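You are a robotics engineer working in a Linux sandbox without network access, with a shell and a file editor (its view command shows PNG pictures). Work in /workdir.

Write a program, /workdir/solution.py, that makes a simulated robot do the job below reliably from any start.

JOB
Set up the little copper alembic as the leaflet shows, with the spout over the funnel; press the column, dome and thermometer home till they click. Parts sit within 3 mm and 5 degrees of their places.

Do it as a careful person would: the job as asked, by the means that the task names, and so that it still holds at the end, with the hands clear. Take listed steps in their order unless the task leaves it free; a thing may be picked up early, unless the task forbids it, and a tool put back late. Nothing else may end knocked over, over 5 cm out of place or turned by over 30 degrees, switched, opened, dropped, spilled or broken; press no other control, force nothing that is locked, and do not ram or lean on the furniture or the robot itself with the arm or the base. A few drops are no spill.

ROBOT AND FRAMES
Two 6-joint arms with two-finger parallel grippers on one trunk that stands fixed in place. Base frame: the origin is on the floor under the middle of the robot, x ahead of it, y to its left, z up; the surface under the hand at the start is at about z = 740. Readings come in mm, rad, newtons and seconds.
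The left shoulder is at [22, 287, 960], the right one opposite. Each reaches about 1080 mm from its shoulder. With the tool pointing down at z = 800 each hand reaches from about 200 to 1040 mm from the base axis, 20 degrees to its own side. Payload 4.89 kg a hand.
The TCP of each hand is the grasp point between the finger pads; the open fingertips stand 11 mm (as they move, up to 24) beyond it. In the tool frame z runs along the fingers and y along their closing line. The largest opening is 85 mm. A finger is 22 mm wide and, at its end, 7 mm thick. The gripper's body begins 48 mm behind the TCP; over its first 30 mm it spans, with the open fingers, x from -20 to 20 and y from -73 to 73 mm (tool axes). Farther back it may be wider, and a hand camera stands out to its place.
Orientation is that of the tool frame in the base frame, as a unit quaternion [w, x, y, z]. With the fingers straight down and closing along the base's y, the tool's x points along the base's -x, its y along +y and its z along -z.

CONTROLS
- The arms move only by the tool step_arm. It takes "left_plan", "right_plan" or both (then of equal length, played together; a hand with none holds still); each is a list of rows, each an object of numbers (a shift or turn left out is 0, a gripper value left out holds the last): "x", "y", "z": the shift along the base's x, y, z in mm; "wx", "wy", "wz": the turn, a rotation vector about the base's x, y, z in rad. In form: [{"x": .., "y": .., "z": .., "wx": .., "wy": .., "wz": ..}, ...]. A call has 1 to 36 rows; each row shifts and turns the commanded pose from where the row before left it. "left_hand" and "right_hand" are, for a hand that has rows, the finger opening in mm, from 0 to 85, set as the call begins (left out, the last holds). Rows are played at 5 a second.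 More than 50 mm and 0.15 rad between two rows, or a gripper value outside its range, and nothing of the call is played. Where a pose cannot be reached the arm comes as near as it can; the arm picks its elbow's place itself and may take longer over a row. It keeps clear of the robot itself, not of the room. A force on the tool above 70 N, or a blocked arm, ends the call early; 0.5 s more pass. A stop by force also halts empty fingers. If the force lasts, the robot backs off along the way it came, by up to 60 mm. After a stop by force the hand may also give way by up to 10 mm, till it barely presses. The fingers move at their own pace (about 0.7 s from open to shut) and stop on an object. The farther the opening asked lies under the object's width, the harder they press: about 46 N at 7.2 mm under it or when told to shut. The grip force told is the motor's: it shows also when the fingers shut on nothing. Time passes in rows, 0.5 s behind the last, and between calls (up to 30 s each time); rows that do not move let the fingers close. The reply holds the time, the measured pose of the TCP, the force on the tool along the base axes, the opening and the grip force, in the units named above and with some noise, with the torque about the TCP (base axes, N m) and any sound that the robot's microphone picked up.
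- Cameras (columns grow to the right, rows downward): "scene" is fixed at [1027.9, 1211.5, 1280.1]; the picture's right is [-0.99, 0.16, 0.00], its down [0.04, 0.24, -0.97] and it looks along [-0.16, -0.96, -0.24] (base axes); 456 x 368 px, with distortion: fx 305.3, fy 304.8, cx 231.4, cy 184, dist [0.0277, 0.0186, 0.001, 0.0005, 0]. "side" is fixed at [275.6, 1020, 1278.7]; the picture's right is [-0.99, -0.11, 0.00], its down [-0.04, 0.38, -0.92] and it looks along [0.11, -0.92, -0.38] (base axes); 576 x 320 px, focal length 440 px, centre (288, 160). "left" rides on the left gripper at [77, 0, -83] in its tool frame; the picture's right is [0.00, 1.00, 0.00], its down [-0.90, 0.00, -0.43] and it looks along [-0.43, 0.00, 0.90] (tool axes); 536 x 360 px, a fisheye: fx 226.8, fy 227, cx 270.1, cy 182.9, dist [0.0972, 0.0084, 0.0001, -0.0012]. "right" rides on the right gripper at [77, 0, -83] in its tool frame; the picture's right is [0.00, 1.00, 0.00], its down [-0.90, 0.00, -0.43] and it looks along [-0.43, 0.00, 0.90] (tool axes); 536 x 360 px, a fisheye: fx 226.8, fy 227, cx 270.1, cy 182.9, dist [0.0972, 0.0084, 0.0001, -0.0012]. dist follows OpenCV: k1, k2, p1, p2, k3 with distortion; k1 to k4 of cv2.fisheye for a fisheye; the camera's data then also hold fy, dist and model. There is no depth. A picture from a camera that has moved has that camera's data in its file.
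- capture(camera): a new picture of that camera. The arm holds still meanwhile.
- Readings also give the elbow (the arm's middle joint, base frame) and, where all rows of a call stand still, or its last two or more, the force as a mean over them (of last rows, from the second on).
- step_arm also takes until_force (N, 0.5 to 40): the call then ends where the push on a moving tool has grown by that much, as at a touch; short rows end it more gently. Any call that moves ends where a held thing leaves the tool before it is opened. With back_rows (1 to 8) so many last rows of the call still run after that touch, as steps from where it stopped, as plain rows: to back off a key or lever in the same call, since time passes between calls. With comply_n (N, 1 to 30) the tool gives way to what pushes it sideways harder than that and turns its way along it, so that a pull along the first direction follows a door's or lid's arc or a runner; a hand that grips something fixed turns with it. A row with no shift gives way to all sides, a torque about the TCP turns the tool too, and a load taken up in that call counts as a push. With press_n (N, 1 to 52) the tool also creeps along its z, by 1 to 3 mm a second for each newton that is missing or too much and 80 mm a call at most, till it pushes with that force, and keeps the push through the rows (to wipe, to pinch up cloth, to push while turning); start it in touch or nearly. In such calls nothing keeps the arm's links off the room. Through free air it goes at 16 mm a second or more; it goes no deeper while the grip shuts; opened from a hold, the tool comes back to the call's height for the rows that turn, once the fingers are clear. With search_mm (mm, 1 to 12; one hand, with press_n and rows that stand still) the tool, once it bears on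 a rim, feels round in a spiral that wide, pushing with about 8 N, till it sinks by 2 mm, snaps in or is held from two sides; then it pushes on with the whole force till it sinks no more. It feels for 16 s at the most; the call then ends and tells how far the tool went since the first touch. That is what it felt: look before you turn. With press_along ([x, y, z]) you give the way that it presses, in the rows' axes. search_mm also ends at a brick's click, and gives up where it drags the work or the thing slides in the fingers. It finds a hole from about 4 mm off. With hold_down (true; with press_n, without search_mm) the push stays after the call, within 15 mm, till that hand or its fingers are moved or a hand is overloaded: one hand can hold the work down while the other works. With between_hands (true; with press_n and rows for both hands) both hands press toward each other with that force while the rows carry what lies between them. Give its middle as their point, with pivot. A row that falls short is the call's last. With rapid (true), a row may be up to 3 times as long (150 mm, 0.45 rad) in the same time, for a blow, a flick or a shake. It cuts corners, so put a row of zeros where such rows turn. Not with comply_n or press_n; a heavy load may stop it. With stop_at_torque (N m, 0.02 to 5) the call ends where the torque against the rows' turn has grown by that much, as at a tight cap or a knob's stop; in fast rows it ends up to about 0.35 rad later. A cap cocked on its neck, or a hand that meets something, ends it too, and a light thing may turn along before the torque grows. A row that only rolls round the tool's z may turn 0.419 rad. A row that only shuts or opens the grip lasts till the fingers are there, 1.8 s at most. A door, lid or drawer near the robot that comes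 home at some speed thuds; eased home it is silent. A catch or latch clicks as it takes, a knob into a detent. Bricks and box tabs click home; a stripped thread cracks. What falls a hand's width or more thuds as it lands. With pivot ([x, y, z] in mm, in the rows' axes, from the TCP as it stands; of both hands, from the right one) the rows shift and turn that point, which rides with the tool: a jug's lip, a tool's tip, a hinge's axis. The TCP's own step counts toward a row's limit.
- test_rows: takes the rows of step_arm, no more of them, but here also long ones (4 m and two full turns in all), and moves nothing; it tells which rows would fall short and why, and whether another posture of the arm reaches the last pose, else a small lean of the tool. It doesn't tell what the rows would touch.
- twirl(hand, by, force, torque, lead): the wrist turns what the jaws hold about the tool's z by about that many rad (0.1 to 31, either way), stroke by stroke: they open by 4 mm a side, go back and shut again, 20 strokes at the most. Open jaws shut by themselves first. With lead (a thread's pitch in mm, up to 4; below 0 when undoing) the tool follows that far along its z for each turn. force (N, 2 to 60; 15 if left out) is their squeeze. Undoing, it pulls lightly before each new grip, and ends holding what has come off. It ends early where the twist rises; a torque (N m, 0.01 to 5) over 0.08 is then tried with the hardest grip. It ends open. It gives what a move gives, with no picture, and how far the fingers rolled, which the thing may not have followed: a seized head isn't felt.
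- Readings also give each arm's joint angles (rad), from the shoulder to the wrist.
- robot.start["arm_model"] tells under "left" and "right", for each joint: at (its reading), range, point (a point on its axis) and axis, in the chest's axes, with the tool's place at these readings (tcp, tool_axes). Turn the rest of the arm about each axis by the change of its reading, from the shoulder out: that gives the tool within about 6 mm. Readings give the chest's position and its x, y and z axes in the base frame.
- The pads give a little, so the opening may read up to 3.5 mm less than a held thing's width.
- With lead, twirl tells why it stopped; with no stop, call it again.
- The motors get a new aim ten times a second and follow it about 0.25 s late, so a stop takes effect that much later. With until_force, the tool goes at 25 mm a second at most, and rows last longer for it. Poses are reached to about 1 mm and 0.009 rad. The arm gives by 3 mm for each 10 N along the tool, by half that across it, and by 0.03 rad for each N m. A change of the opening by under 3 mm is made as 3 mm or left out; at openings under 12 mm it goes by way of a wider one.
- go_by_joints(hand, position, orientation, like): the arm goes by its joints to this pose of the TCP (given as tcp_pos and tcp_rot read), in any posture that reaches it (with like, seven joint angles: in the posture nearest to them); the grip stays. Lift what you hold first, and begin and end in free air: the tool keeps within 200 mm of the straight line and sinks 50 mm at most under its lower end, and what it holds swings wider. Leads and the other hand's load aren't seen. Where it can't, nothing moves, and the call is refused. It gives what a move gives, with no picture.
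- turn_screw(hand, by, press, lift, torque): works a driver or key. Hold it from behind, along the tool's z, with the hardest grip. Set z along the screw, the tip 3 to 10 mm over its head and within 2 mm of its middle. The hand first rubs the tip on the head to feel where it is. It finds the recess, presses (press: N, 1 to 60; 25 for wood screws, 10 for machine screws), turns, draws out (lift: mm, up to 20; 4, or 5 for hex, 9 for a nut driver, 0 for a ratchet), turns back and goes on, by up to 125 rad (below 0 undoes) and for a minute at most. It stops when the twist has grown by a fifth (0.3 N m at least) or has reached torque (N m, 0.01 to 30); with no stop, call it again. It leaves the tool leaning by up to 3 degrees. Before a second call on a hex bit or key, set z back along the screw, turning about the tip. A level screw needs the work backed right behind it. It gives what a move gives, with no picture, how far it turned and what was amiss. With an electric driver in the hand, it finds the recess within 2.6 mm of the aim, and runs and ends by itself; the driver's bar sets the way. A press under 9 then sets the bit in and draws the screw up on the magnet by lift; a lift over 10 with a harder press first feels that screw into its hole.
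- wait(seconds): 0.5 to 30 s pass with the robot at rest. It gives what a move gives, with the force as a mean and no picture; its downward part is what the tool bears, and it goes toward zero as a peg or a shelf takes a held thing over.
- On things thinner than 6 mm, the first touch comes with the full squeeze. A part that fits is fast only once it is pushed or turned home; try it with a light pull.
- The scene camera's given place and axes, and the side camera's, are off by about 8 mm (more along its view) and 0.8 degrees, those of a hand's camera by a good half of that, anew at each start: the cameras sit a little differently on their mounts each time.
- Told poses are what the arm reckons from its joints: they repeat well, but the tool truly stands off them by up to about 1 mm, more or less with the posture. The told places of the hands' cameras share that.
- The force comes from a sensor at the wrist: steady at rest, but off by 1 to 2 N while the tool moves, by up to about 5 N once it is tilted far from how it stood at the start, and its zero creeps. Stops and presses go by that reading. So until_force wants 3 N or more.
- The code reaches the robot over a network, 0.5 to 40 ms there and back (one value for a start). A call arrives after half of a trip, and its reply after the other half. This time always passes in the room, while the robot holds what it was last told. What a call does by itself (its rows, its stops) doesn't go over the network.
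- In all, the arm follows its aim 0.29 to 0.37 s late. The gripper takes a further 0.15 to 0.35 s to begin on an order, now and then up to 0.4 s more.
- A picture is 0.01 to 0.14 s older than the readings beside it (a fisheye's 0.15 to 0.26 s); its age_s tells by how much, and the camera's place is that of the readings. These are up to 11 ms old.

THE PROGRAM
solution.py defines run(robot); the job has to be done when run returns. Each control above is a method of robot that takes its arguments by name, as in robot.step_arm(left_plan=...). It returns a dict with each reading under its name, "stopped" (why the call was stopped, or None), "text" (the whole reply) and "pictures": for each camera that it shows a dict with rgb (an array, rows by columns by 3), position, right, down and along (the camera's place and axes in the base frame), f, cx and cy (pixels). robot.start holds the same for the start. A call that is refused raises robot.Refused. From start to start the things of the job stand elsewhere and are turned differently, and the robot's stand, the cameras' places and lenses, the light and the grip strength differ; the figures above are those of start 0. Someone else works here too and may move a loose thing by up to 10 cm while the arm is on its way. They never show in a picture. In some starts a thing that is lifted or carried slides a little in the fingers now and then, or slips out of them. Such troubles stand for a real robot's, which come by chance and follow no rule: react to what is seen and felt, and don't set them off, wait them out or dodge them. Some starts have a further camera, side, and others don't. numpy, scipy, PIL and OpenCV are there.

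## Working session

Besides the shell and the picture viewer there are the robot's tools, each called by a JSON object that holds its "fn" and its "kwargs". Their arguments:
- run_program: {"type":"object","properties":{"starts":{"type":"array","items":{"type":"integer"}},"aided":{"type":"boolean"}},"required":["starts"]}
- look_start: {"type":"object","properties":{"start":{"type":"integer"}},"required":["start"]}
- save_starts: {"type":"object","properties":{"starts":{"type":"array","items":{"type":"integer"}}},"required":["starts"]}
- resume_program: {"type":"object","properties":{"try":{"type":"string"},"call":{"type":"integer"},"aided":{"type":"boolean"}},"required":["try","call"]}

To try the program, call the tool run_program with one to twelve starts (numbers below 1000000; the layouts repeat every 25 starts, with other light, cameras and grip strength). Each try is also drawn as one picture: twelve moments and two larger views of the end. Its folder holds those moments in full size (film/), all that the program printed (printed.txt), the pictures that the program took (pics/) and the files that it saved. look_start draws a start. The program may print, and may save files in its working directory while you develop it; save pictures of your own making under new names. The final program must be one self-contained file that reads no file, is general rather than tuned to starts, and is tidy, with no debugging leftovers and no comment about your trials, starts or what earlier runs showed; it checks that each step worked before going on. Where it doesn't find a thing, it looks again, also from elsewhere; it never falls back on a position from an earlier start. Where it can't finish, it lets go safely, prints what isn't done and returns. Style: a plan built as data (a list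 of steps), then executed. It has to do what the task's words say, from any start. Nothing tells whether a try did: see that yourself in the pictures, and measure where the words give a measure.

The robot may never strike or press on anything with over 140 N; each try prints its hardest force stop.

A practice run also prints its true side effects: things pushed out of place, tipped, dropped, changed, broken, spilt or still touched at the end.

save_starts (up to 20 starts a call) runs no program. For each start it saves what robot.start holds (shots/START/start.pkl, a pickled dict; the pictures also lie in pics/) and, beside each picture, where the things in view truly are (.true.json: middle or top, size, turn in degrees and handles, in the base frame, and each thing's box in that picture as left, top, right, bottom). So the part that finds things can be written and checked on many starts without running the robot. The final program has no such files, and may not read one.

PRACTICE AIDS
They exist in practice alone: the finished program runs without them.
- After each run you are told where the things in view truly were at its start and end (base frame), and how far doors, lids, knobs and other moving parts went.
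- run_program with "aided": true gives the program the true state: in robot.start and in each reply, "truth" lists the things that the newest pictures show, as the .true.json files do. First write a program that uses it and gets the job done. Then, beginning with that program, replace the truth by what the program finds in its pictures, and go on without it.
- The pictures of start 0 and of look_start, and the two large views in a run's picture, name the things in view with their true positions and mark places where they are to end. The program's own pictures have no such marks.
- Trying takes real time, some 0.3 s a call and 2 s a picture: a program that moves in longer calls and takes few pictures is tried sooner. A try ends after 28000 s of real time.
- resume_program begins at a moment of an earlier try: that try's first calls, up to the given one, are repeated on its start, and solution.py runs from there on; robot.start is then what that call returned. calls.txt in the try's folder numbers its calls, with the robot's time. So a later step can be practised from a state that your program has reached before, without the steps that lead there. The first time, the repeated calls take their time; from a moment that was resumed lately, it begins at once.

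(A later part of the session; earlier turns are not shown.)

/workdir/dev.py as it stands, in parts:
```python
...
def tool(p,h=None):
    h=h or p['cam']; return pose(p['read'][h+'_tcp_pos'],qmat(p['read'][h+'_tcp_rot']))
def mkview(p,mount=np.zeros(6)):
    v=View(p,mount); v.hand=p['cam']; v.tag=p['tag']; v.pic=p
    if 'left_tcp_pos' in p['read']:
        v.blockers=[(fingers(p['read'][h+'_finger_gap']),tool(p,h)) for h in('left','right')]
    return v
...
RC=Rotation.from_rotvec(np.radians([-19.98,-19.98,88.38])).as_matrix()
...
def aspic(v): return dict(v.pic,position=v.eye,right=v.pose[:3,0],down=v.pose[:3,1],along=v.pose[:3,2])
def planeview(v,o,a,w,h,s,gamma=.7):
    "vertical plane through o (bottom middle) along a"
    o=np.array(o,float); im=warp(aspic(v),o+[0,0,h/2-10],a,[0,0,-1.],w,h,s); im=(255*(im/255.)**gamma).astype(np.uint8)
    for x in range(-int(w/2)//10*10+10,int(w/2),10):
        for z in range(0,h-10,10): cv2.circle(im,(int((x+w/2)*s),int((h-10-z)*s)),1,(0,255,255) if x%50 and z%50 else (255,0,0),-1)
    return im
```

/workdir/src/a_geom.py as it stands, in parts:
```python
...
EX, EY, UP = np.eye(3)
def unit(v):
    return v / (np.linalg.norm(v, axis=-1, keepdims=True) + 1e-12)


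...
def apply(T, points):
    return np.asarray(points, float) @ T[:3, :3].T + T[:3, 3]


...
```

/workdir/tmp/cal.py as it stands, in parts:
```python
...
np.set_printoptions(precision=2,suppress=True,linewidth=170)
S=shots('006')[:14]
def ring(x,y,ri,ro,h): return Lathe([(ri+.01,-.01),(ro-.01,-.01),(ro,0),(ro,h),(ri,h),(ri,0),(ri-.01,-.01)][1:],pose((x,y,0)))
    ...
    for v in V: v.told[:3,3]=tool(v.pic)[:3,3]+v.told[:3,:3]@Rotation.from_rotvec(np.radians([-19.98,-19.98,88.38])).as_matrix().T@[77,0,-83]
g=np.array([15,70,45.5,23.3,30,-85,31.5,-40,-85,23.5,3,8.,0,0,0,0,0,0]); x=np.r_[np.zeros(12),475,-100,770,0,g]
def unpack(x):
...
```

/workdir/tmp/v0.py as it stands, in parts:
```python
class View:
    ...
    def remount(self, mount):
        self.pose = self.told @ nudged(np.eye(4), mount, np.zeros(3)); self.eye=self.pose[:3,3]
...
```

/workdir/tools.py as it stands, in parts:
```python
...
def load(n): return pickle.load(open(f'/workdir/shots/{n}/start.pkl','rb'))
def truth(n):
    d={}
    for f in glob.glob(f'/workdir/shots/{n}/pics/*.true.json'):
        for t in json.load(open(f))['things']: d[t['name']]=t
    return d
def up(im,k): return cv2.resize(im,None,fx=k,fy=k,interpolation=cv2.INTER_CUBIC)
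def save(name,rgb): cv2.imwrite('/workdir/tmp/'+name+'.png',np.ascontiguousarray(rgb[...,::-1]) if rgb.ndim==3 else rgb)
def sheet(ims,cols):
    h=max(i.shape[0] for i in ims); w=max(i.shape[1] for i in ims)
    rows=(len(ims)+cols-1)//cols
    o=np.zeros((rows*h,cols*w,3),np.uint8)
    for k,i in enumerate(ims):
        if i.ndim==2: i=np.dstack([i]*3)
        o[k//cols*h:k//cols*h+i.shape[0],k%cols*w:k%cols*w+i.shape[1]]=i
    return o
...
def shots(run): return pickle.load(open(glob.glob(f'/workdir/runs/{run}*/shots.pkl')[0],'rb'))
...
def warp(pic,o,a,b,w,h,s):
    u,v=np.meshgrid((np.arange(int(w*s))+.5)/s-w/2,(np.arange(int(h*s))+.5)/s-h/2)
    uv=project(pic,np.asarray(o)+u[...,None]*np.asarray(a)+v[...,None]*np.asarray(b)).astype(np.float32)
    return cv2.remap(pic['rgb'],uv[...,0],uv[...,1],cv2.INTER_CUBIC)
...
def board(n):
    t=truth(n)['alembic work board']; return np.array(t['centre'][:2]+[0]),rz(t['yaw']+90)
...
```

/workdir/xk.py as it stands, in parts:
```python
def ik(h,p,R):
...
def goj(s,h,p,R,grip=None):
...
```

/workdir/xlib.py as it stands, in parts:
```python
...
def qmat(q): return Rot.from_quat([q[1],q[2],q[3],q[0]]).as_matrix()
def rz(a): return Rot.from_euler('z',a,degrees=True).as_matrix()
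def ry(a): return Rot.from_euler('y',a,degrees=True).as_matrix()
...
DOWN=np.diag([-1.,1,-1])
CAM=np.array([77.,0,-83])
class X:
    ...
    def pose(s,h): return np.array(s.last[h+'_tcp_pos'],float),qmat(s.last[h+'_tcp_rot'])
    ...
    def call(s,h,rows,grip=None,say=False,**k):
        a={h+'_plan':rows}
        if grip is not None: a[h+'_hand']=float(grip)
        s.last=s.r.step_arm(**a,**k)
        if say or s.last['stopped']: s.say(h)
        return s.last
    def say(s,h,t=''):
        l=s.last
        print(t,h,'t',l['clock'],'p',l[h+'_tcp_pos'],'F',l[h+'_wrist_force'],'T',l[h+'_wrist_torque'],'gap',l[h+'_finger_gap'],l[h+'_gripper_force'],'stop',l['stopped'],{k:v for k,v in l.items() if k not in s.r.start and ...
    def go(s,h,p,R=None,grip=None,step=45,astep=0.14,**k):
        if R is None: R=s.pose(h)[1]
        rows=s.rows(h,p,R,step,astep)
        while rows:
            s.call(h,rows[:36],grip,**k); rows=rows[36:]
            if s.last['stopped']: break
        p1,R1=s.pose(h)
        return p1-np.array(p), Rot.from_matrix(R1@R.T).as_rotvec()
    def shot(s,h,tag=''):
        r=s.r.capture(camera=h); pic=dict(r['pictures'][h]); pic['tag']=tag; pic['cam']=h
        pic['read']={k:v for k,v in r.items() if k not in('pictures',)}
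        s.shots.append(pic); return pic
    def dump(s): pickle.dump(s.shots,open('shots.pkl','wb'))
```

View /workdir/start0/pics/000_left.png

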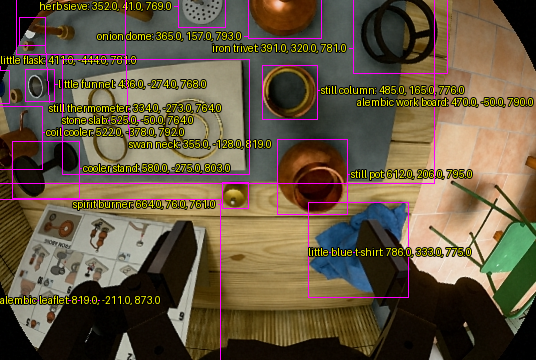

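View /workdir/start0/pics/000_side.png

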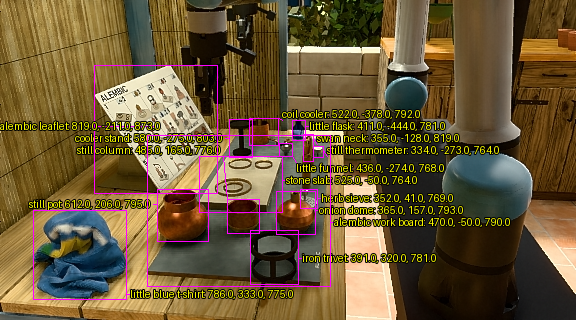

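```bash
cd /workdir; python3 -c "
from tools import *
for k,t in truth(0).items(): print({a:b for a,b in t.items() if a!='box'})
s=load(0); print(s.keys()); print(s['pictures']['left'].keys())
"; ls runs/003_start0 runs/003_start0/pics; cat runs/007_start25/printed.txt | cut -c1-260 | tail -40
```

```text
{'name': 'spirit burner', 'centre': [664.0, 76.0, 761.0], 'size': [44.0, 44.0, 42.0], 'yaw': 149.0, 'tilt': 0, 'foot_top_z': [740.0, 782.0]}
{'name': 'iron trivet', 'centre': [391.0, 320.0, 781.0], 'size': [92.0, 92.0, 62.0], 'yaw': 126.0, 'tilt': 0, 'foot_top_z': [750.0, 812.0]}
{'name': 'still pot', 'centre': [612.0, 206.0, 795.0], 'size': [112.0, 112.0, 90.0], 'yaw': -87.0, 'tilt': 0, 'foot_top_z': [750.0, 840.0]}
{'name': 'herb sieve', 'centre': [352.0, 41.0, 769.0], 'size': [62.0, 62.0, 38.0], 'yaw': 8.0, 'tilt': 0, 'foot_top_z': [750.0, 788.0]}
{'name': 'cooler stand', 'centre': [580.0, -275.0, 803.0], 'size': [74.0, 74.0, 106.0], 'yaw': -90.0, 'tilt': 0, 'foot_top_z': [750.0, 856.0]}
{'name': 'coil cooler', 'centre': [522.0, -378.0, 792.0], 'size': [66.0, 107.0, 85.0], 'yaw': -112.0, 'tilt': 0, 'foot_top_z': [750.0, 835.0]}
{'name': 'little flask', 'centre': [411.0, -444.0, 781.0], 'size': [44.0, 44.0, 62.0], 'yaw': -123.0, 'tilt': 0, 'foot_top_z': [750.0, 812.0]}
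{'name': 'little funnel', 'centre': [436.0, -274.0, 768.0], 'size': [41.0, 41.0, 36.0], 'yaw': 117.0, 'tilt': 0, 'foot_top_z': [750.0, 786.0]}
{'name': 'swan neck', 'centre': [355.0, -128.0, 819.0], 'size': [174.0, 17.0, 135.0], 'yaw': -90.0, 'tilt': 0, 'foot_top_z': [752.0, 887.0]}
{'name': 'still column', 'centre': [485.0, 165.0, 776.0], 'size': [74.0, 74.0, 52.0], 'yaw': -90.0, 'tilt': 0, 'foot_top_z': [750.0, 802.0]}
{'name': 'onion dome', 'centre': [365.0, 157.0, 793.0], 'size': [90.0, 86.0, 87.0], 'yaw': -90.0, 'tilt': 0, 'foot_top_z': [750.0, 837.0]}
{'name': 'still thermometer', 'centre': [334.0, -273.0, 764.0], 'size': [32.0, 32.0, 29.0], 'yaw': -46.0, 'tilt': 0, 'foot_top_z': [750.0, 779.0]}
{'name': 'stone slab', 'centre': [525.0, -50.0, 764.0], 'size': [300.0, 170.0, 29.0], 'yaw': -90.0, 'tilt': 0, 'foot_top_z': [750.0, 779.0]}
{'name': 'alembic work board', 'centre': [470.0, -50.0, 790.0], 'size': [800.0, 340.0, 101.0], 'yaw': -90.0, 'tilt': 0, 'foot_top_z': [740.0, 841.0]}
{'name': 'alembic leaflet', 'centre': [819.0, -211.0, 873.0], 'size': [420.0, 193.0, 265.0], 'yaw': -96.0, 'tilt': 0, 'foot_top_z': [740.0, 1005.0]}
{'name': 'little blue t-shirt', 'centre': [786.0, 333.0, 775.0], 'corners': [[688.0, 411.0, 745.0], [771.0, 232.0, 745.0], [903.0, 318.0, 742.0], [782.0, 433.0, 743.0]], 'top_z': 858.0, 'own_corners': [[711.0, 335.0, 742.0], [777.0, 340.0, 741.0], [839.0, 242.0, 741.0], [728.0, 416.0, 741.0]], 'lies_open': 0.21, 'neck': [876.0, 310.0, 742.0]}
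dict_keys(['stopped', 'text', 'clock', 'left_tcp_pos', 'left_tcp_rot', 'left_wrist_force', 'left_wrist_torque', 'left_finger_gap', 'left_gripper_force', 'left_joint angles', 'left_elbow', 'right_tcp_pos', 'right_tcp_rot', 'right_wrist_force', 'right_wrist_torque', 'right_finger_gap', 'right_gripper_force', 'right_joint angles', 'right_elbow', 'chest position', 'chest axes', 'pictures', 'arm_model'])
dict_keys(['position', 'right', 'down', 'along', 'f', 'cx', 'cy', 'fy', 'dist', 'model', 'age_s', 'rgb'])
runs/003_start0:
calls.txt
film
film.png
pics
printed.txt
shots.pkl
solution.py

runs/003_start0/pics:
000_left.json
000_left.png
000_right.json
000_right.png
000_scene.json
000_scene.png
000_side.json
000_side.png
004_right.json
004_right.png
008_right.json
008_right.png
011_right.json
011_right.png
014_right.json
014_right.png
018_right.json
018_right.png
021_right.json
021_right.png
025_right.json
025_right.png
028_right.json
028_right.png
032_right.json
032_right.png
035_right.json
035_right.png
038_right.json
038_right.png
042_right.json
042_right.png
fine [ 0.5 -0.7 -0.3]
fine [ 0.5 -0.7 -0.3]
fine [ 0.5 -0.7 -0.3]
fine [ 0.5 -0.7 -0.3]
fine [ 0.7  0.  -1.2]
fine [ 0.8  0.  -1.2]
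fine [ 1.7 -0.1 -1.2]
fine [ 1.7 -0.1 -1.2]
fine [ 1.7 -0.1 -1.2]
fine [ 1.6  0.2 -2.4]
fine [ 1.7  0.1 -2.3]
fine [ 3.  -0.2 -2.2]
fine [ 2.9 -0.2 -2.2]
fine [ 2.9 -0.2 -2.2]
back [ 2.9 -0.2 -2.2]
back [ 2.9 -0.2 -2.2]
back [ 1.8  0.1 -2.4]
back [ 1.7  0.1 -1.1]
back [ 1.7  0.1 -1.2]
back [ 0.9  0.4 -1.2]
back [ 0.8  0.4 -1.1]
back [ 0.8 -0.7 -0.1]
iron trivet left t 119.8 p [390.8, 278.1, 812.3] F [-0.2, -1.0, -0.6] T [0.04, -0.09, -0.03] gap 6.5 42.4 stop None {}
 held left t 125.8 p [680.1, -20.3, 1090.5] F [-0.4, -0.2, -2.2] T [-0.06, -0.08, 0.0] gap 6.5 41.8 stop None {}
still pot left t 169.9 p [611.7, 206.2, 836.0] F [0.0, 1.1, 1.0] T [-0.02, -0.01, 0.01] gap 71.5 43.1 stop None {}
 held left t 175.0 p [680.2, -19.8, 1089.5] F [-0.2, -0.4, -3.1] T [0.04, -0.03, 0.0] gap 71.5 42.7 stop None {}
still thermometer right t 221.9 p [333.9, -273.2, 793.1] F [-0.2, -0.6, 0.4] T [0.07, 0.03, 0.01] gap 31.9 42.9 stop None {}
 held right t 228.3 p [680.0, -19.3, 1090.1] F [-0.1, -0.5, -0.2] T [0.07, -0.02, -0.01] gap 31.9 42.8 stop None {}
 left t 248.3 p [621.5, 29.5, 1058.7] F [-3.0, -7.5, -3.3] T [0.37, -0.05, 0.06] gap 84.8 0.0 stop stopped in row 5 (right hand): the force on the tool passed its limit at 84 N (the readings are from after the stop) (hand on the other arm); the commanded pose 
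SHORT left [ 400.  450. 1100.] [ 621.5   29.5 1058.7] [-0.49 -0.43  2.01  1.58  1.57 -0.49] 
chest axes: [[1.0, -0.0004, 0.0], [0.0004, 1.0, 0.0004], [0.0, -0.0004, 1.0]]
stops so far: 1, the hardest at 84 N
stopped in row 5 (right hand): the force on the tool passed its limit at 84 N (the readings are from after the stop) (hand on the other arm); the commanded pose is now the measured one
 right t 249.4 p [673.0, -43.6, 1038.4] F [1.6, -1.3, 3.0] T [0.37, 0.42, 0.12] gap 31.9 42.6 stop stopped in row 4 (left hand): the force on the tool passed its limit at 83 N (the readings are from after the stop) (hand on the other arm); the commanded pose i
SHORT right [ 334. -273. 1010.] [ 673.   -43.6 1038.4] [ 0.05 -0.5   2.28  1.78  1.57  0.05]  axes: [[1.0, -0.0015, -0.0027], [0.0015, 1.0, -0.0009], [0.0027, 0.0009, 1.0]]
stops so far: 2, the hardest at 84 N
stopped in row 4 (left hand): the force on the tool passed its limit at 83 N (the readings are from after the stop) (hand on the other arm); the commanded pose is now the measured one
```

```bash
cd /workdir; rm -f tmp/a.png; python3 -c "
from tools import *
S=shots('003'); print(len(S),[s['tag'] for s in S])
save('a',sheet([cv2.resize(s['rgb'],None,fx=.6,fy=.6,interpolation=cv2.INTER_AREA) for s in S],4))
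"
```

```text
12 ['leaf -130 100', 'leaf -40 100', 'leaf 50 100', 'leaf 140 100', 'leaf -130 20', 'leaf -40 20', 'leaf 50 20', 'leaf 140 20', 'leaf -130 -50', 'leaf -40 -50', 'leaf 50 -50', 'leaf 140 -50']
```

```bash
cd /workdir; cat e1.py; rm -f tmp/a.png; python3 -c "
from tools import *
S=shots('003')
save('a',sheet([up(S[i]['rgb'][0:260,100:440],2) for i in (5,6,9,10)],2))
"
```

```text
def run(robot):
    x=X(robot)
    print(x.go('left',[500,300,1050],DOWN)); print(x.last['text']); print(list(x.last))
    c=np.array([819.,-211,873]); Z=rz(-6)
    up=Z@np.array([0.5,0,0.866]); n=Z@np.array([-0.866,0,0.5]); side=Z@np.array([0,1.,0])
    c=np.array([800.,-209,873])
    R=Z@ry(-45)@DOWN
    for v in (100,20,-50):
        for u in (-130,-40,50,140):
            cam=c+u*side+v*up+n*150
            e=x.go('right',cam-R@CAM,R)
            print(u,v,np.round(e[0],1),np.round(e[1],4),x.last['right_joint angles'])
            x.call('right',[{}])
            x.shot('right',f'leaf {u} {v}')
    x.go('right',[500,-250,1050],DOWN)
    x.dump()
```

View /workdir/tmp/a.png

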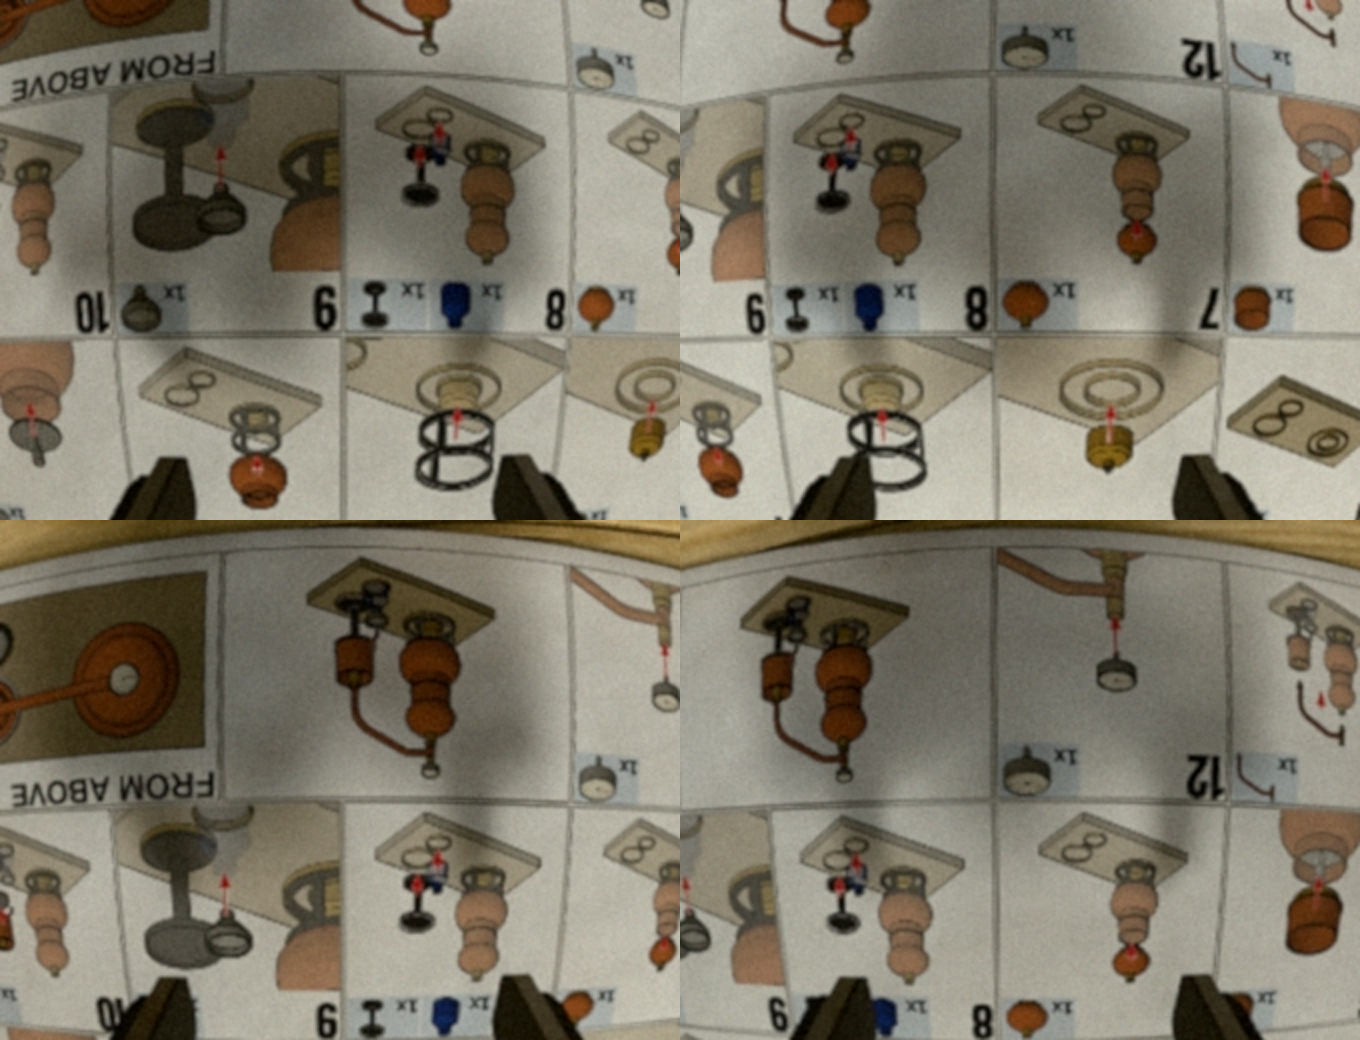

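```bash
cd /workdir
python3 - <<'E'
from tools import *
S=shots('007'); print([(i,s['cam'][0],s['tag']) for i,s in enumerate(S)])
E
sed -e "s/S=shots('006')\[:14\]/S=[p for p in shots('007') if p['tag']=='cal']/; s/475,-100,770/525,-50,772/; s/cal006/cal007/" tmp/cal.py > tmp/cal7.py; time python3 tmp/cal7.py tcp 0
```

```text
[(0, 'l', 'cal'), (1, 'l', 'cal'), (2, 'l', 'cal'), (3, 'l', 'cal'), (4, 'l', 'cal'), (5, 'l', 'cal'), (6, 'l', 'cal'), (7, 'r', 'cal'), (8, 'r', 'cal'), (9, 'r', 'cal'), (10, 'r', 'cal'), (11, 'r', 'cal'), (12, 'r', 'cal'), (13, 'r', 'cal'), (14, 'r', 'cooler'), (15, 'r', 'cooler'), (16, 'r', 'cooler'), (17, 'r', 'cooler'), (18, 'l', 'iron trivet before'), (19, 'l', 'iron trivet shut'), (20, 'l', 'iron trivet own'), (21, 'r', 'iron trivet'), (22, 'l', 'iron trivet own'), (23, 'r', 'iron trivet'), (24, 'l', 'iron trivet own'), (25, 'r', 'iron trivet'), (26, 'l', 'iron trivet own'), (27, 'l', 'still pot before'), (28, 'l', 'still pot shut'), (29, 'l', 'still pot own'), (30, 'r', 'still pot'), (31, 'l', 'still pot own'), (32, 'r', 'still pot'), (33, 'l', 'still pot own'), (34, 'r', 'still pot'), (35, 'l', 'still pot own'), (36, 'r', 'still thermometer before'), (37, 'r', 'still thermometer shut'), (38, 'r', 'still thermometer own'), (39, 'l', 'still thermometer'), (40, 'r', 'still thermometer own'), (41, 'l', 'still thermometer'), (42, 'r', 'still thermometer own'), (43, 'l', 'still thermometer'), (44, 'r', 'still thermometer own')]
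[-0.51 -0.51  6.01] [-0.31  0.26  0.89] [-0.07  6.37 -0.16] [ 0.54 -0.03 -0.33] [525.22 -50.38 771.52  -0.09]
[ 15.02  70.09  44.84  22.85  30.17 -85.12  30.99 -39.96 -84.88  22.99   2.64   7.35   0.    -0.    -0.89  -1.01  -0.22  -0.79]
[0.13 0.17 0.2  0.15 0.13 0.17 0.19 0.13 0.16 0.2  0.17 0.13 0.17 0.22]
left [-0.09  0.   -0.11] 0.12 [-0.05  0.28 -0.01]
left [ 0.02 -0.07 -0.03] 0.14 [-0.08 -0.13 -0.11]
left [ 0.09 -0.11  0.06] 0.16 [-0.16  0.19 -0.2 ]
left [ 0.03 -0.09 -0.03] 0.13 [0.06 0.09 0.06]
left [-0.15  0.06 -0.17] 0.1 [ 0.02  0.2  -0.05]
left [-0.03  0.12  0.16] 0.17 [-0.07 -0.04 -0.04]
left [-0.04  0.06  0.06] 0.17 [0.   0.01 0.  ]
right [ 0.05 -0.05  0.07] 0.12 [-0.2   0.08 -0.06]
right [ 0.01 -0.06  0.07] 0.15 [ 0.01 -0.06  0.01]
right [ 0.02 -0.07 -0.4 ] 0.16 [0.1  0.21 0.21]
right [ 0.06 -0.02 -0.3 ] 0.13 [-0.13  0.15 -0.11]
right [0.03 0.08 0.08] 0.11 [-0.15  0.23  0.1 ]
right [0.03 0.27 0.32] 0.15 [-0.14 -0.1  -0.09]
right [0.02 0.03 0.16] 0.19 [-0.12  0.16 -0.08]
real	0m38.199s
user	0m45.248s
sys	0m0.474s
```

```bash
cd /workdir; rm -f tmp/a.png; cat >> dev.py <<'E'
def views007():
    x=pickle.load(open('/workdir/tmp/cal007tcp.pkl','rb')); V=[]
    for p in shots('007'):
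        v=mkview(p); v.told[:3,3]=tool(p)[:3,3]+v.told[:3,:3]@RC.T@[77,0,-83]; v.remount(x[:6] if v.hand=='left' else x[6:12]); V.append(v)
    return V
E
python3 - <<'E'
from dev import *
V=views007()
def side(v,foot,w,h,s):
    d=foot-v.eye; d[2]=0; d=unit(d); return planeview(v,foot,np.cross(d,UP),w,h,s)
ims=[]
for i in(21,25):
    T=tool(V[i].pic,'left'); ims.append(side(V[i],apply(T,[0,41.9,0])*[1,1,0]+[0,0,T[2,3]-62.3],130,100,3.5))
for i in(41,):
    T=tool(V[i].pic,'right'); ims.append(side(V[i],T[:3,3]-[0,0,43.1],65,50,7))
for i in(30,34):
    T=tool(V[i].pic,'left'); ims.append(side(V[i],T[:3,3]-[0,0,86],130,110,3.5))
for i in(43,):
    T=tool(V[i].pic,'right'); ims.append(side(V[i],T[:3,3]-[0,0,43.1],65,50,7))
save('a',sheet(ims,3))
E
```

```text
(no output)
```

View /workdir/tmp/a.png

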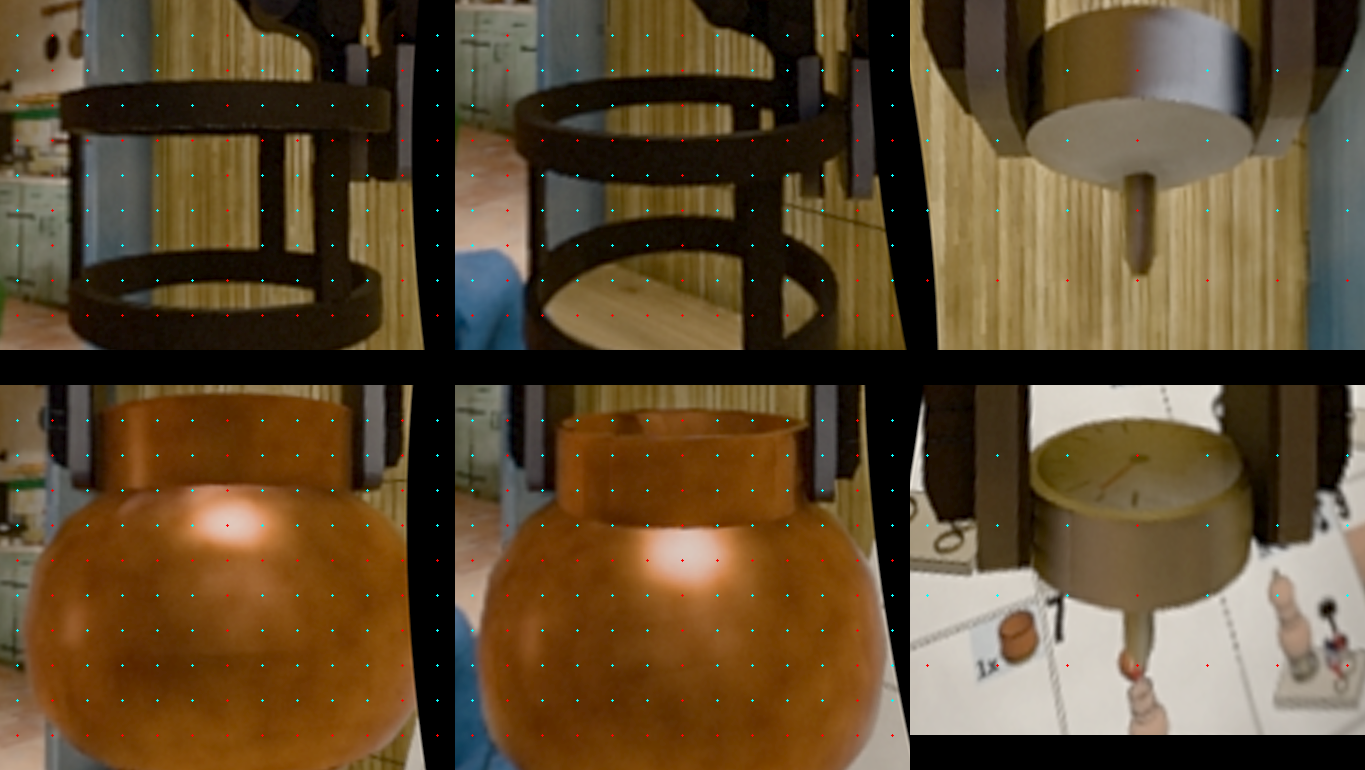

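```bash
cd /workdir; python3 - <<'E'
from tools import *
for k,t in truth(8).items(): print(k,t['centre'],t.get('yaw'),t.get('tilt'),t.get('foot_top_z'))
E
cat > e6.py <<'E'
G=[('spirit burner','left',-20,44,(15,70),772),('iron trivet','left',0,7,(15,70),772),('still pot','left',2,72,(15,70),834),('herb sieve','left',-6,13.5,(15,70),915),
('still column','left',0,70,(15,70),925),('onion dome','left',-6,20.5,(15,70),965),('little flask','right',24,44,(-40,-85),772),('cooler stand','right',-4,74,(30,-85),772),
('little funnel','right',-12,41,(-40,-85),835),('coil cooler','right',14,66,(30,-85),880),('swan neck','right',4,12,None,0),('still thermometer','right',-12,32,(15,70),0)]
def run(robot):
    x=X(robot)
    T={t['name']:t for t in robot.start['truth']}
    park={'left':[400,450,1100],'right':[380,-380,1100]}
    x.goj('left',park['left'],DOWN); x.goj('right',park['right'],DOWN)
    slab=np.array(T['stone slab']['centre'])*[1,1,0]
    for h in('left','right'):
        sg=1 if h=='right' else -1
        for yaw,tilt,d,dx,dy in ((0,25.6,230,0,0),(0,-10,260,0,0),(80*sg,0,240,0,0),(-80*sg,10,240,0,0),(0,10,220,0,130),(0,10,220,0,-130)):
            R=rz(yaw)@ry(tilt)@DOWN; look=R@np.array([-0.3,0,0.954]); p=slab+[15+dx,dy,774]-look*d-R@CAM
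            x.goj(h,p,R); x.shot(h,'cal')
        x.goj(h,park[h],DOWN)
    last='left'; tops={}; tower=772
    for name,h,dz,w,xy,z0 in G:
        if name=='spirit burner': dz=10
        t=T[name]; c=np.array(t['centre']); foot,top=t['foot_top_z']; yaw=0; pyaw=0
        if name=='coil cooler':
            c=c-20.5*np.array([np.cos(np.radians(t['yaw']-90)),np.sin(np.radians(t['yaw']-90)),0]); d=(180-(t['yaw']-90)+180)%360-180; yaw=-d/2; pyaw=d/2
        g=np.array([c[0],c[1],top-dz]); off=np.zeros(3)
        if name=='swan neck': yaw=90; pyaw=90+5.53; g=g+[0,35,0]; xy=(15,70); off=rz(5.53)@[0,-43.5,0]; z0=tower-75
        if name=='iron trivet': off=np.array([0,-42.,0]); g=g+off
        if name=='still thermometer': z0=tower
        R=rz(yaw)@DOWN; R2=rz(pyaw)@DOWN; hold=g[2]-foot
        if h!=last: x.goj(last,park[last],DOWN); last=h
        hi=max(tower+70,900)
        x.goj(h,[g[0],g[1],hi+60],R,grip=min(85,w+25))
        for k in range(2):
            x.go(h,g+[0,0,60],R); x.call(h,[{}]*2); x.shot(h,name+' before'); x.go(h,g,R,step=10); x.go(h,g,R)
            x.call(h,[{}]*6,grip=max(0,w-14)); x.say(h,name); x.shot(h,name+' shut')
            x.go(h,g+[0,0,30],R,step=10); x.call(h,[{}]*2)
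            if x.last[h+'_gripper_force']>5 and x.last[h+'_finger_gap']>w-5: break
            x.call(h,[{}]*4,grip=min(85,w+25))
        z=max(z0,830)+hold+25
        if name=='little flask' or name=='cooler stand': z=900+hold
        x.go(h,[g[0],g[1],z],R)
        p=slab+[*xy,0]+off
        x.goj(h,p+[0,0,z],R2); x.shot(h,name+' over')
        if x.last[h+'_gripper_force']<5: print('LOST',name); break
        x.go(h,p+[0,0,z0+hold+12],R2,step=20);x.go(h,p+[0,0,z0+hold+12],R2); x.call(h,[{}]*3); x.say(h,' over'); x.shot(h,name+' near')
        x.call(h,[{'z':-2}]*30,until_force=4); print('   touch foot z',round(x.pose(h)[0][2]-hold,1), 'xy err',np.round((x.pose(h)[0]-p)[:2],1)); x.call(h,[{}]*3); x.say(h,'   ')
        for f in ((8,16,24,32,40,48) if name in('still column','onion dome','still thermometer') else (8,)):
            x.call(h,[{}]*6,press_n=f); print('   press',f,'foot z',round(x.pose(h)[0][2]-hold,1),x.last[h+'_wrist_force'],x.last['text'].split('chest axes')[1].split('\n',1)[1:])
            if 'click' in x.last['text']: break
        x.shot(h,name+' seated')
        tower=max(tower,x.pose(h)[0][2]+dz)
        x.call(h,[{}]*5,grip=min(85,w+12)); x.say(h,'   open'); x.go(h,x.pose(h)[0]+[0,0,45],R2,step=10); x.call(h,[{}]*2)
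        q=x.shot(h,name+' after'); print('   TRUE',[(u['centre'],u['foot_top_z'],u['tilt'],u['yaw']) for u in q['truth'] if u['name']==name])
        x.go(h,[p[0],p[1],max(tower+70,950)],R2)
    x.goj(h,park[h],DOWN)
    for h in('left','right'):
        sg=1 if h=='right' else -1
        for yaw,tilt,zz in((50*sg,-25,900),(50*sg,-30,1000),(10*sg,-20,950)):
            R=rz(yaw)@ry(tilt)@DOWN; look=R@np.array([-0.3,0,0.954]); p=slab+[10,0,zz]-look*300-R@CAM
            x.goj(h,p,R); x.shot(h,'end')
        x.goj(h,park[h],DOWN)
    x.dump()
E
cat xlib.py xk.py e6.py > solution.py; cat tmp/dry.py
```

```text
spirit burner [629.0, 106.0, 761.0] 177.0 0 [740.0, 782.0]
iron trivet [312.0, 290.0, 781.0] -167.0 0 [750.0, 812.0]
still pot [447.0, 258.0, 795.0] -12.0 0 [750.0, 840.0]
herb sieve [281.0, -1.0, 769.0] -173.0 0 [750.0, 788.0]
cooler stand [622.0, -85.0, 793.0] 103.0 0 [740.0, 846.0]
coil cooler [471.0, -391.0, 792.0] 39.0 0 [750.0, 835.0]
little flask [339.0, -318.0, 781.0] -123.0 0 [750.0, 812.0]
little funnel [322.0, -418.0, 768.0] 90.0 0 [750.0, 786.0]
swan neck [305.0, -178.0, 819.0] -90.0 0 [752.0, 887.0]
still column [435.0, 115.0, 776.0] -90.0 0 [750.0, 802.0]
onion dome [315.0, 107.0, 793.0] -90.0 0 [750.0, 837.0]
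still thermometer [247.0, -397.0, 754.0] 9.0 0 [740.0, 769.0]
little blue t-shirt [736.0, 283.0, 775.0] None None None
alembic leaflet [750.0, -371.0, 873.0] -90.0 0 [740.0, 1005.0]
stone slab [475.0, -100.0, 764.0] -90.0 0 [750.0, 779.0]
alembic work board [420.0, -100.0, 790.0] -90.0 0 [740.0, 841.0]
import sys; sys.path.insert(0,'/workdir')
from solution import *
import pickle, tools
n=int(sys.argv[1])
s=pickle.load(open(f'shots/{n}/start.pkl','rb')); s['truth']=list(tools.truth(n).values())
class R:
    start=s
    def capture(self,camera): return {'pictures':{camera:{}}}
    def step_arm(self,**k):
        for h in('left','right'):
            for r in k.get(h+'_plan',[]):
                s[h+'_tcp_pos']=np.array(s[h+'_tcp_pos'])+[r.get(a,0) for a in 'xyz']
                M=Rot.from_rotvec([r.get(a,0) for a in('wx','wy','wz')]).as_matrix()@qmat(s[h+'_tcp_rot']); s[h+'_tcp_rot']=np.roll(Rot.from_matrix(M).as_quat(),1)
            if h+'_plan' in k:
                q=ik(h,s[h+'_tcp_pos'],qmat(s[h+'_tcp_rot']))
                if q[2]>2.6 or q[3]>4.5 or abs(q[5])>3 or not .4<q[4]<2.7: print('!',h,s[h+'_tcp_pos'].round(),q.round(2))
            s[h+'_gripper_force']=10
        return s
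X.say=lambda *a:0; X.dump=lambda s:0
run(R())
```

```bash
cd /workdir; python3 - <<'E'
from tools import *
N=['cooler stand','coil cooler','little flask','little funnel','still thermometer']
for n in range(25):
    T=truth(n); o,R=board(n)
    print(n,o[:2],' '.join(f"{k.split()[1][:4]}{tuple(((np.array(T[k]['centre'])-o)@R)[:2].round().astype(int).tolist())}" if k in T else '-' for k in N),'tilts',[(k.split()[1][:4],t['tilt']) for k,t in T.items() if t.get('tilt')])
E
```

```text
0 [470. -50.] stan(110, -225) cool(52, -328) flas(-59, -394) funn(-34, -224) ther(-136, -223) tilts []
1 [570.  50.] stan(85, -269) cool(77, -419) flas(-31, -377) funn(-103, -204) ther(-165, -277) tilts [('cool', 4)]
2 [420.   0.] stan(106, -271) cool(136, -380) flas(-8, -255) funn(-32, -380) ther(-136, -362) tilts [('triv', 8)]
3 [470.  50.] stan(68, -256) cool(118, -375) flas(-4, -387) funn(-166, -193) ther(-117, -362) tilts []
4 [470.  50.] stan(100, -229) cool(106, -386) flas(-148, -366) funn(-57, -207) ther(-166, -289) tilts []
5 [420.   0.] stan(222, 42) cool(121, -328) flas(-103, -231) funn(-49, -416) ther(-178, -323) tilts [('triv', 11), ('pot', 10), ('funn', 58)]
6 [ 420. -100.] stan(110, -225) cool(46, -368) flas(-46, -256) funn(-82, -398) ther(-182, -194) tilts [('pot', 16)]
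7 [420.  50.] stan(223, 21) cool(123, -417) flas(-167, -187) funn(-106, -359) ther(-85, -217) tilts [('triv', 13), ('pot', 10), ('cool', 18)]
8 [ 420. -100.] stan(202, 15) cool(51, -291) flas(-81, -218) funn(-98, -318) ther(-173, -297) tilts []
9 [670.  50.] stan(115, -207) cool(129, -440) flas(-147, -348) funn(-34, -289) ther(-153, -229) tilts [('pot', 13), ('cool', 9)]
10 [420.   0.] stan(131, -234) cool(92, -417) flas(-95, -226) funn(-97, -394) ther(-181, -268) tilts [('burn', 15), ('cool', 10)]
11 [520. -50.] stan(106, -434) cool(90, -258) flas(-103, -362) funn(-39, -266) ther(-179, -197) tilts [('triv', 11), ('stan', 11)]
12 [721. -57.] stan(127, -271) cool(75, -423) flas(-33, -185) funn(35, -208) ther(-20, -426) tilts [('pot', 11), ('cool', 4)]
13 [470. -50.] stan(139, -267) cool(120, -410) flas(-6, -387) funn(-138, -322) ther(-108, -201) tilts [('cool', 19)]
14 [420.   0.] stan(110, -225) cool(89, -335) flas(-95, -368) funn(-8, -301) ther(-163, -300) tilts [('pot', 11)]
15 [470.  50.] stan(85, -282) cool(117, -431) flas(-52, -249) funn(-9, -371) ther(-163, -331) tilts [('triv', 8), ('cool', 10)]
16 [420.   0.] stan(110, -225) cool(85, -380) flas(31, -198) funn(-85, -407) ther(-168, -266) tilts [('triv', 13)]
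17 [470.  50.] stan(106, -235) cool(84, -362) flas(-98, -293) funn(-101, -370) ther(-180, -230) tilts [('triv', 9)]
18 [420.   0.] stan(109, -298) cool(63, -414) flas(5, -220) funn(-55, -246) ther(-148, -240) tilts [('triv', 11), ('pot', 13)]
19 [420.   0.] stan(110, -225) cool(53, -421) flas(-95, -337) funn(-180, -219) ther(-86, -196) tilts [('triv', 13), ('cool', 10)]
20 [520.  50.] stan(48, -211) cool(125, -337) flas(-27, -430) funn(-79, -351) ther(-75, -242) tilts [('triv', 9)]
21 [570.  50.] stan(122, -251) cool(104, -395) flas(-157, -344) funn(-2, -267) ther(-121, -200) tilts []
22 [470.  50.] stan(100, -426) cool(109, -311) flas(-159, -199) funn(-134, -329) ther(-41, -390) tilts [('stan', 14)]
23 [420.  50.] stan(218, 44) cool(102, -427) flas(-38, -202) funn(-22, -272) ther(-103, -345) tilts [('burn', 31), ('cool', 15)]
24 [470.  50.] stan(51, -435) cool(64, -286) flas(-76, -424) funn(-124, -352) ther(-49, -282) tilts [('burn', 17), ('pot', 14), ('siev', 18), ('flas', 16)]
```

```bash
cd /workdir; rm -f tmp/a.png; python3 - <<'E'
from tools import *
import xlib
exec(open('xlib.py').read()); exec(open('xk.py').read())
ims=[]; err=[]
for n in range(30):
    s=load(n)
    for h in('left','right'):
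        q=np.delete(s[h+'_joint angles'],2); err.append(np.abs(ik(h,np.array(s[h+'_tcp_pos']),qmat(s[h+'_tcp_rot']))-q*[-1 if h=='left' else 1,1,1,1,1,-1 if h=='left' else 1]).max() if 0 else np.abs(np.abs(ik(h,np.array(s[h+'_tcp_pos']),qmat(s[h+'_tcp_rot'])))-np.abs(q)).max())
print(max(err))
for n in (1,2,3,5,6,7,9,12,13,16,20,24):
    s=load(n); ims.append(cv2.resize(s['pictures']['right' if n%2 else 'left']['rgb'],None,fx=.8,fy=.8,interpolation=cv2.INTER_AREA))
save('a',sheet(ims,3))
print(np.array([np.r_[load(n)['left_tcp_pos'],load(n)['right_tcp_pos']] for n in range(0,30,3)]))
E
```

```text
0.002213060488355345
[[ 542.1  143.3 1031.8  567.4 -349.9 1073.2]
 [ 563.   366.1 1035.   549.1 -112.4 1013.9]
 [ 532.9  173.  1079.   570.9 -319.1 1031. ]
 [ 606.   364.9 1021.7  582.2 -161.2 1048. ]
 [ 525.5  195.8 1088.2  609.4 -208.  1015.7]
 [ 467.3  372.3 1013.6  661.4 -197.2 1036.1]
 [ 625.9  430.4 1056.   597.2 -139.4 1085. ]
 [ 537.2  262.2 1014.8  528.8 -186.5 1058. ]
 [ 624.   355.  1013.7  537.7 -158.4 1084.3]
 [ 664.8  302.1 1093.9  551.  -102.3 1096. ]]
```

View /workdir/tmp/a.png

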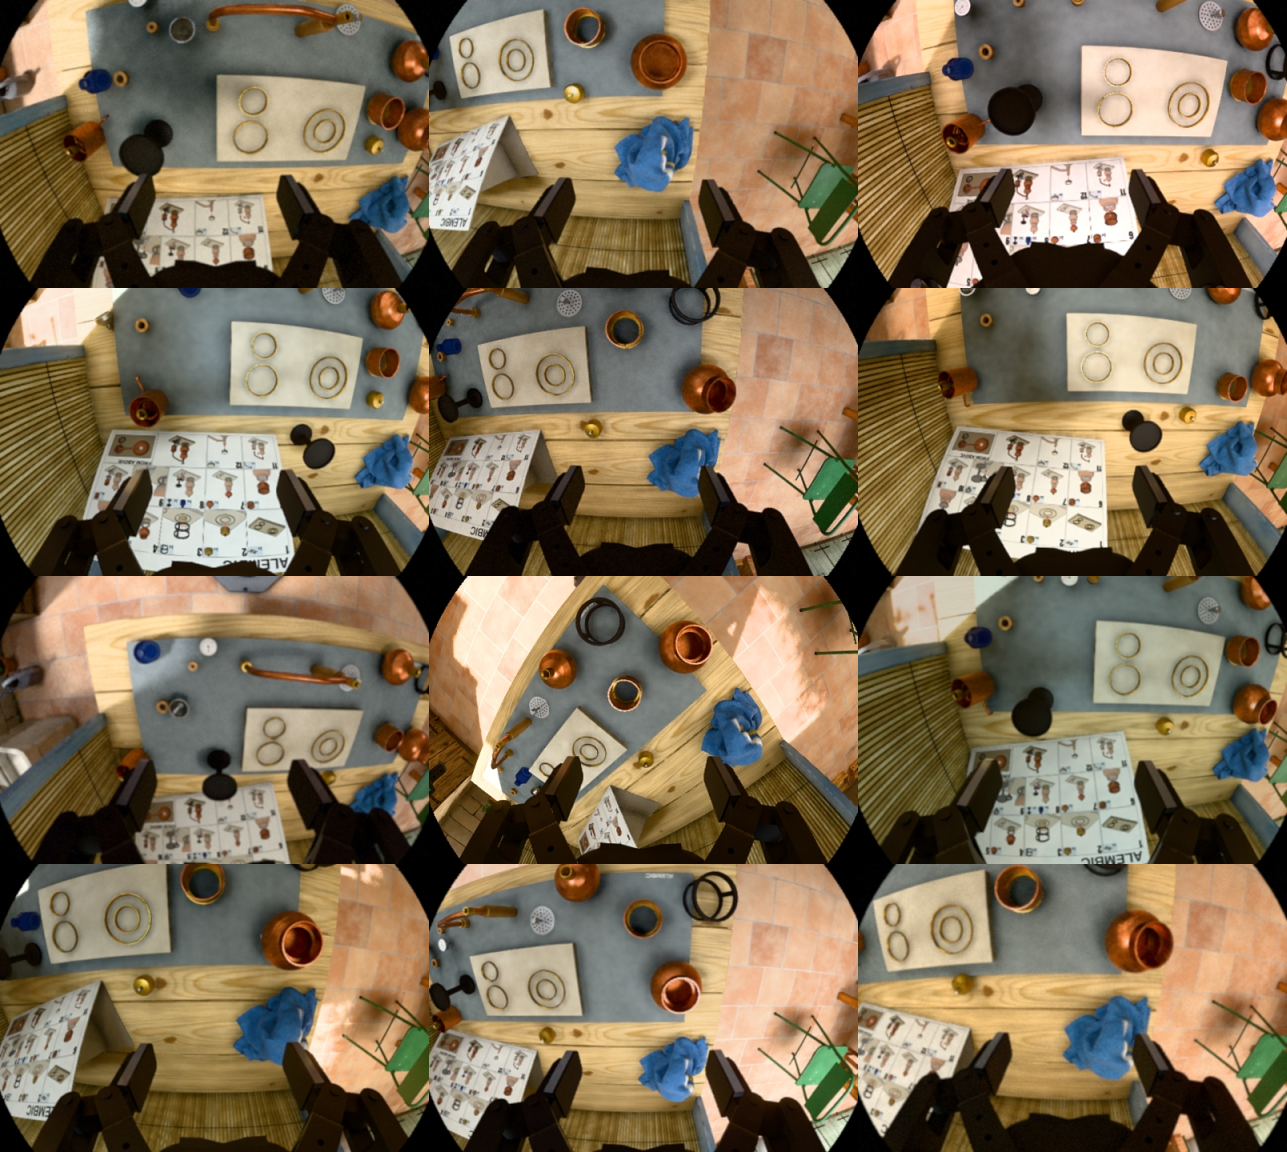

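```bash
cd /workdir; rm -f tmp/a.png; python3 - <<'E'
from dev import *
V=views007()
ims=[]
for i in (13,16,15):
    im=warp(aspic(V[i]),np.array([525-130,-50-300,762.]),[0,-1.,0],[-1.,0,0],400,260,1.1)
    for y in range(-500,-99,50):
        for x in range(-250,1,50): cv2.circle(im,(int((-y-100)*1.1),int((-x)*1.1)),2,(255,0,255),-1)
    ims.append(im)
ims+= [cv2.resize(V[i].rgb.astype(np.uint8),(440,296)) for i in (13,14,17)]
save('a',sheet(ims,3))
for n in range(25):
    o,R=board(n); t=truth(n).get('alembic leaflet')
    if t: print(n,((np.array(t['centre'])-o)@R-[55,0,0]).round(),t['yaw']-truth(n)['alembic work board']['yaw'],end='; ')
E
```

```text
0 [ 294. -161.  873.] -6.0; 1 [ 306. -238.  873.] 4.0; 2 [ 292. -191.  873.] 13.0; 3 [ 263. -249.  873.] 6.0; 4 [ 284. -270.  873.] 6.0; 5 [ 256. -242.  873.] -2.0; 6 [ 273. -223.  873.] 3.0; 7 [ 296. -273.  873.] -6.0; 8 [ 275. -271.  873.] 0.0; 10 [ 256. -246.  873.] 7.0; 11 [ 298. -267.  873.] -9.0; 13 [ 293. -259.  873.] 8.0; 14 [ 260. -273.  873.] -4.0; 15 [ 278. -247.  873.] -10.0; 16 [ 283. -213.  873.] 14.0; 17 [ 300. -240.  873.] -9.0; 18 [ 271. -233.  873.] 9.0; 19 [ 280. -235.  873.] 6.0; 20 [ 279. -256.  873.] -9.0; 21 [ 245. -139.  873.] -2.0; 22 [ 301. -267.  873.] 11.0; 23 [ 244. -271.  873.] 1.0; 24 [ 307. -179.  873.] -10.0; 
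```

View /workdir/tmp/a.png

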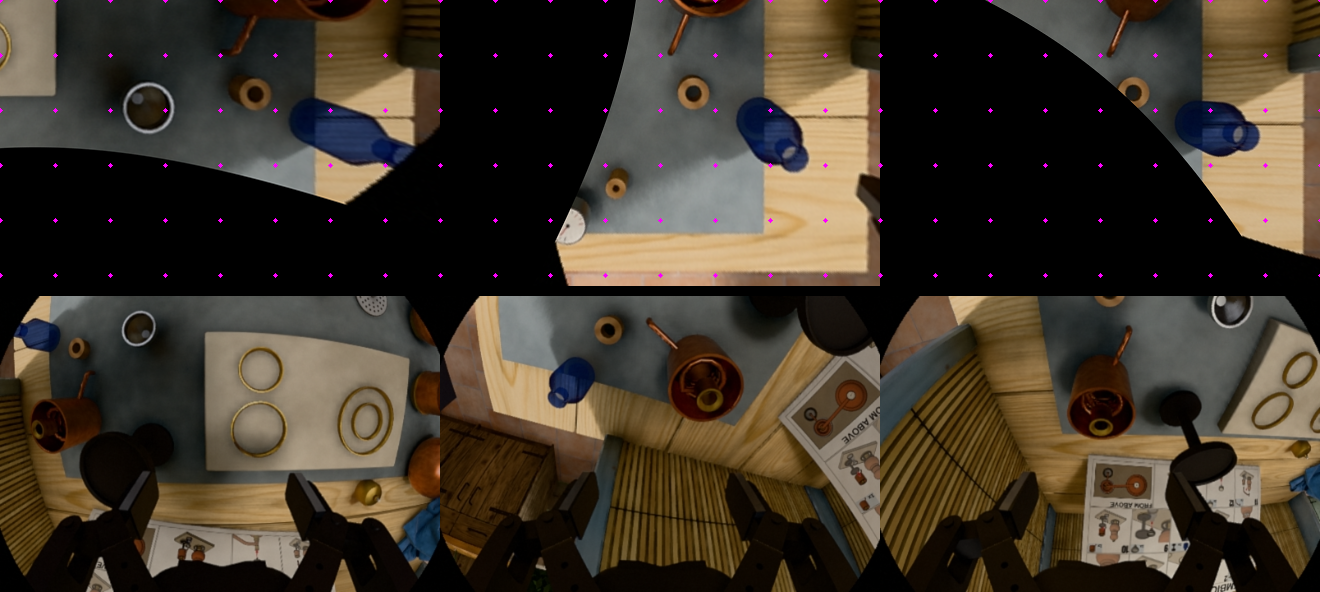

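```bash
cd /workdir; rm -f tmp/a.png; python3 - <<'E'
from dev import *
V=views007()
ims=[]
for i in (14,17,15):
    im=warp(aspic(V[i]),np.array([525+50,-50-480,740.]),[0,-1.,0],[-1.,0,0],200,400,1.2)
    for y in range(-560,-379,20):
        for x in range(-150,251,50): cv2.circle(im,(int((-y-380)*1.2),int((250-x)*1.2)),2 if y%100==0 else 1,(255,0,255),-1)
    ims.append(im)
s=load(3)
ims.append(cv2.resize(s['pictures']['scene']['rgb'],None,fx=1.3,fy=1.3))
w=sum(i.shape[1] for i in ims); o=np.zeros((max(i.shape[0] for i in ims),w,3),np.uint8); x=0
for i in ims: o[:i.shape[0],x:x+i.shape[1]]=i; x+=i.shape[1]
save('a',o)
E
```

```text
(no output)
```

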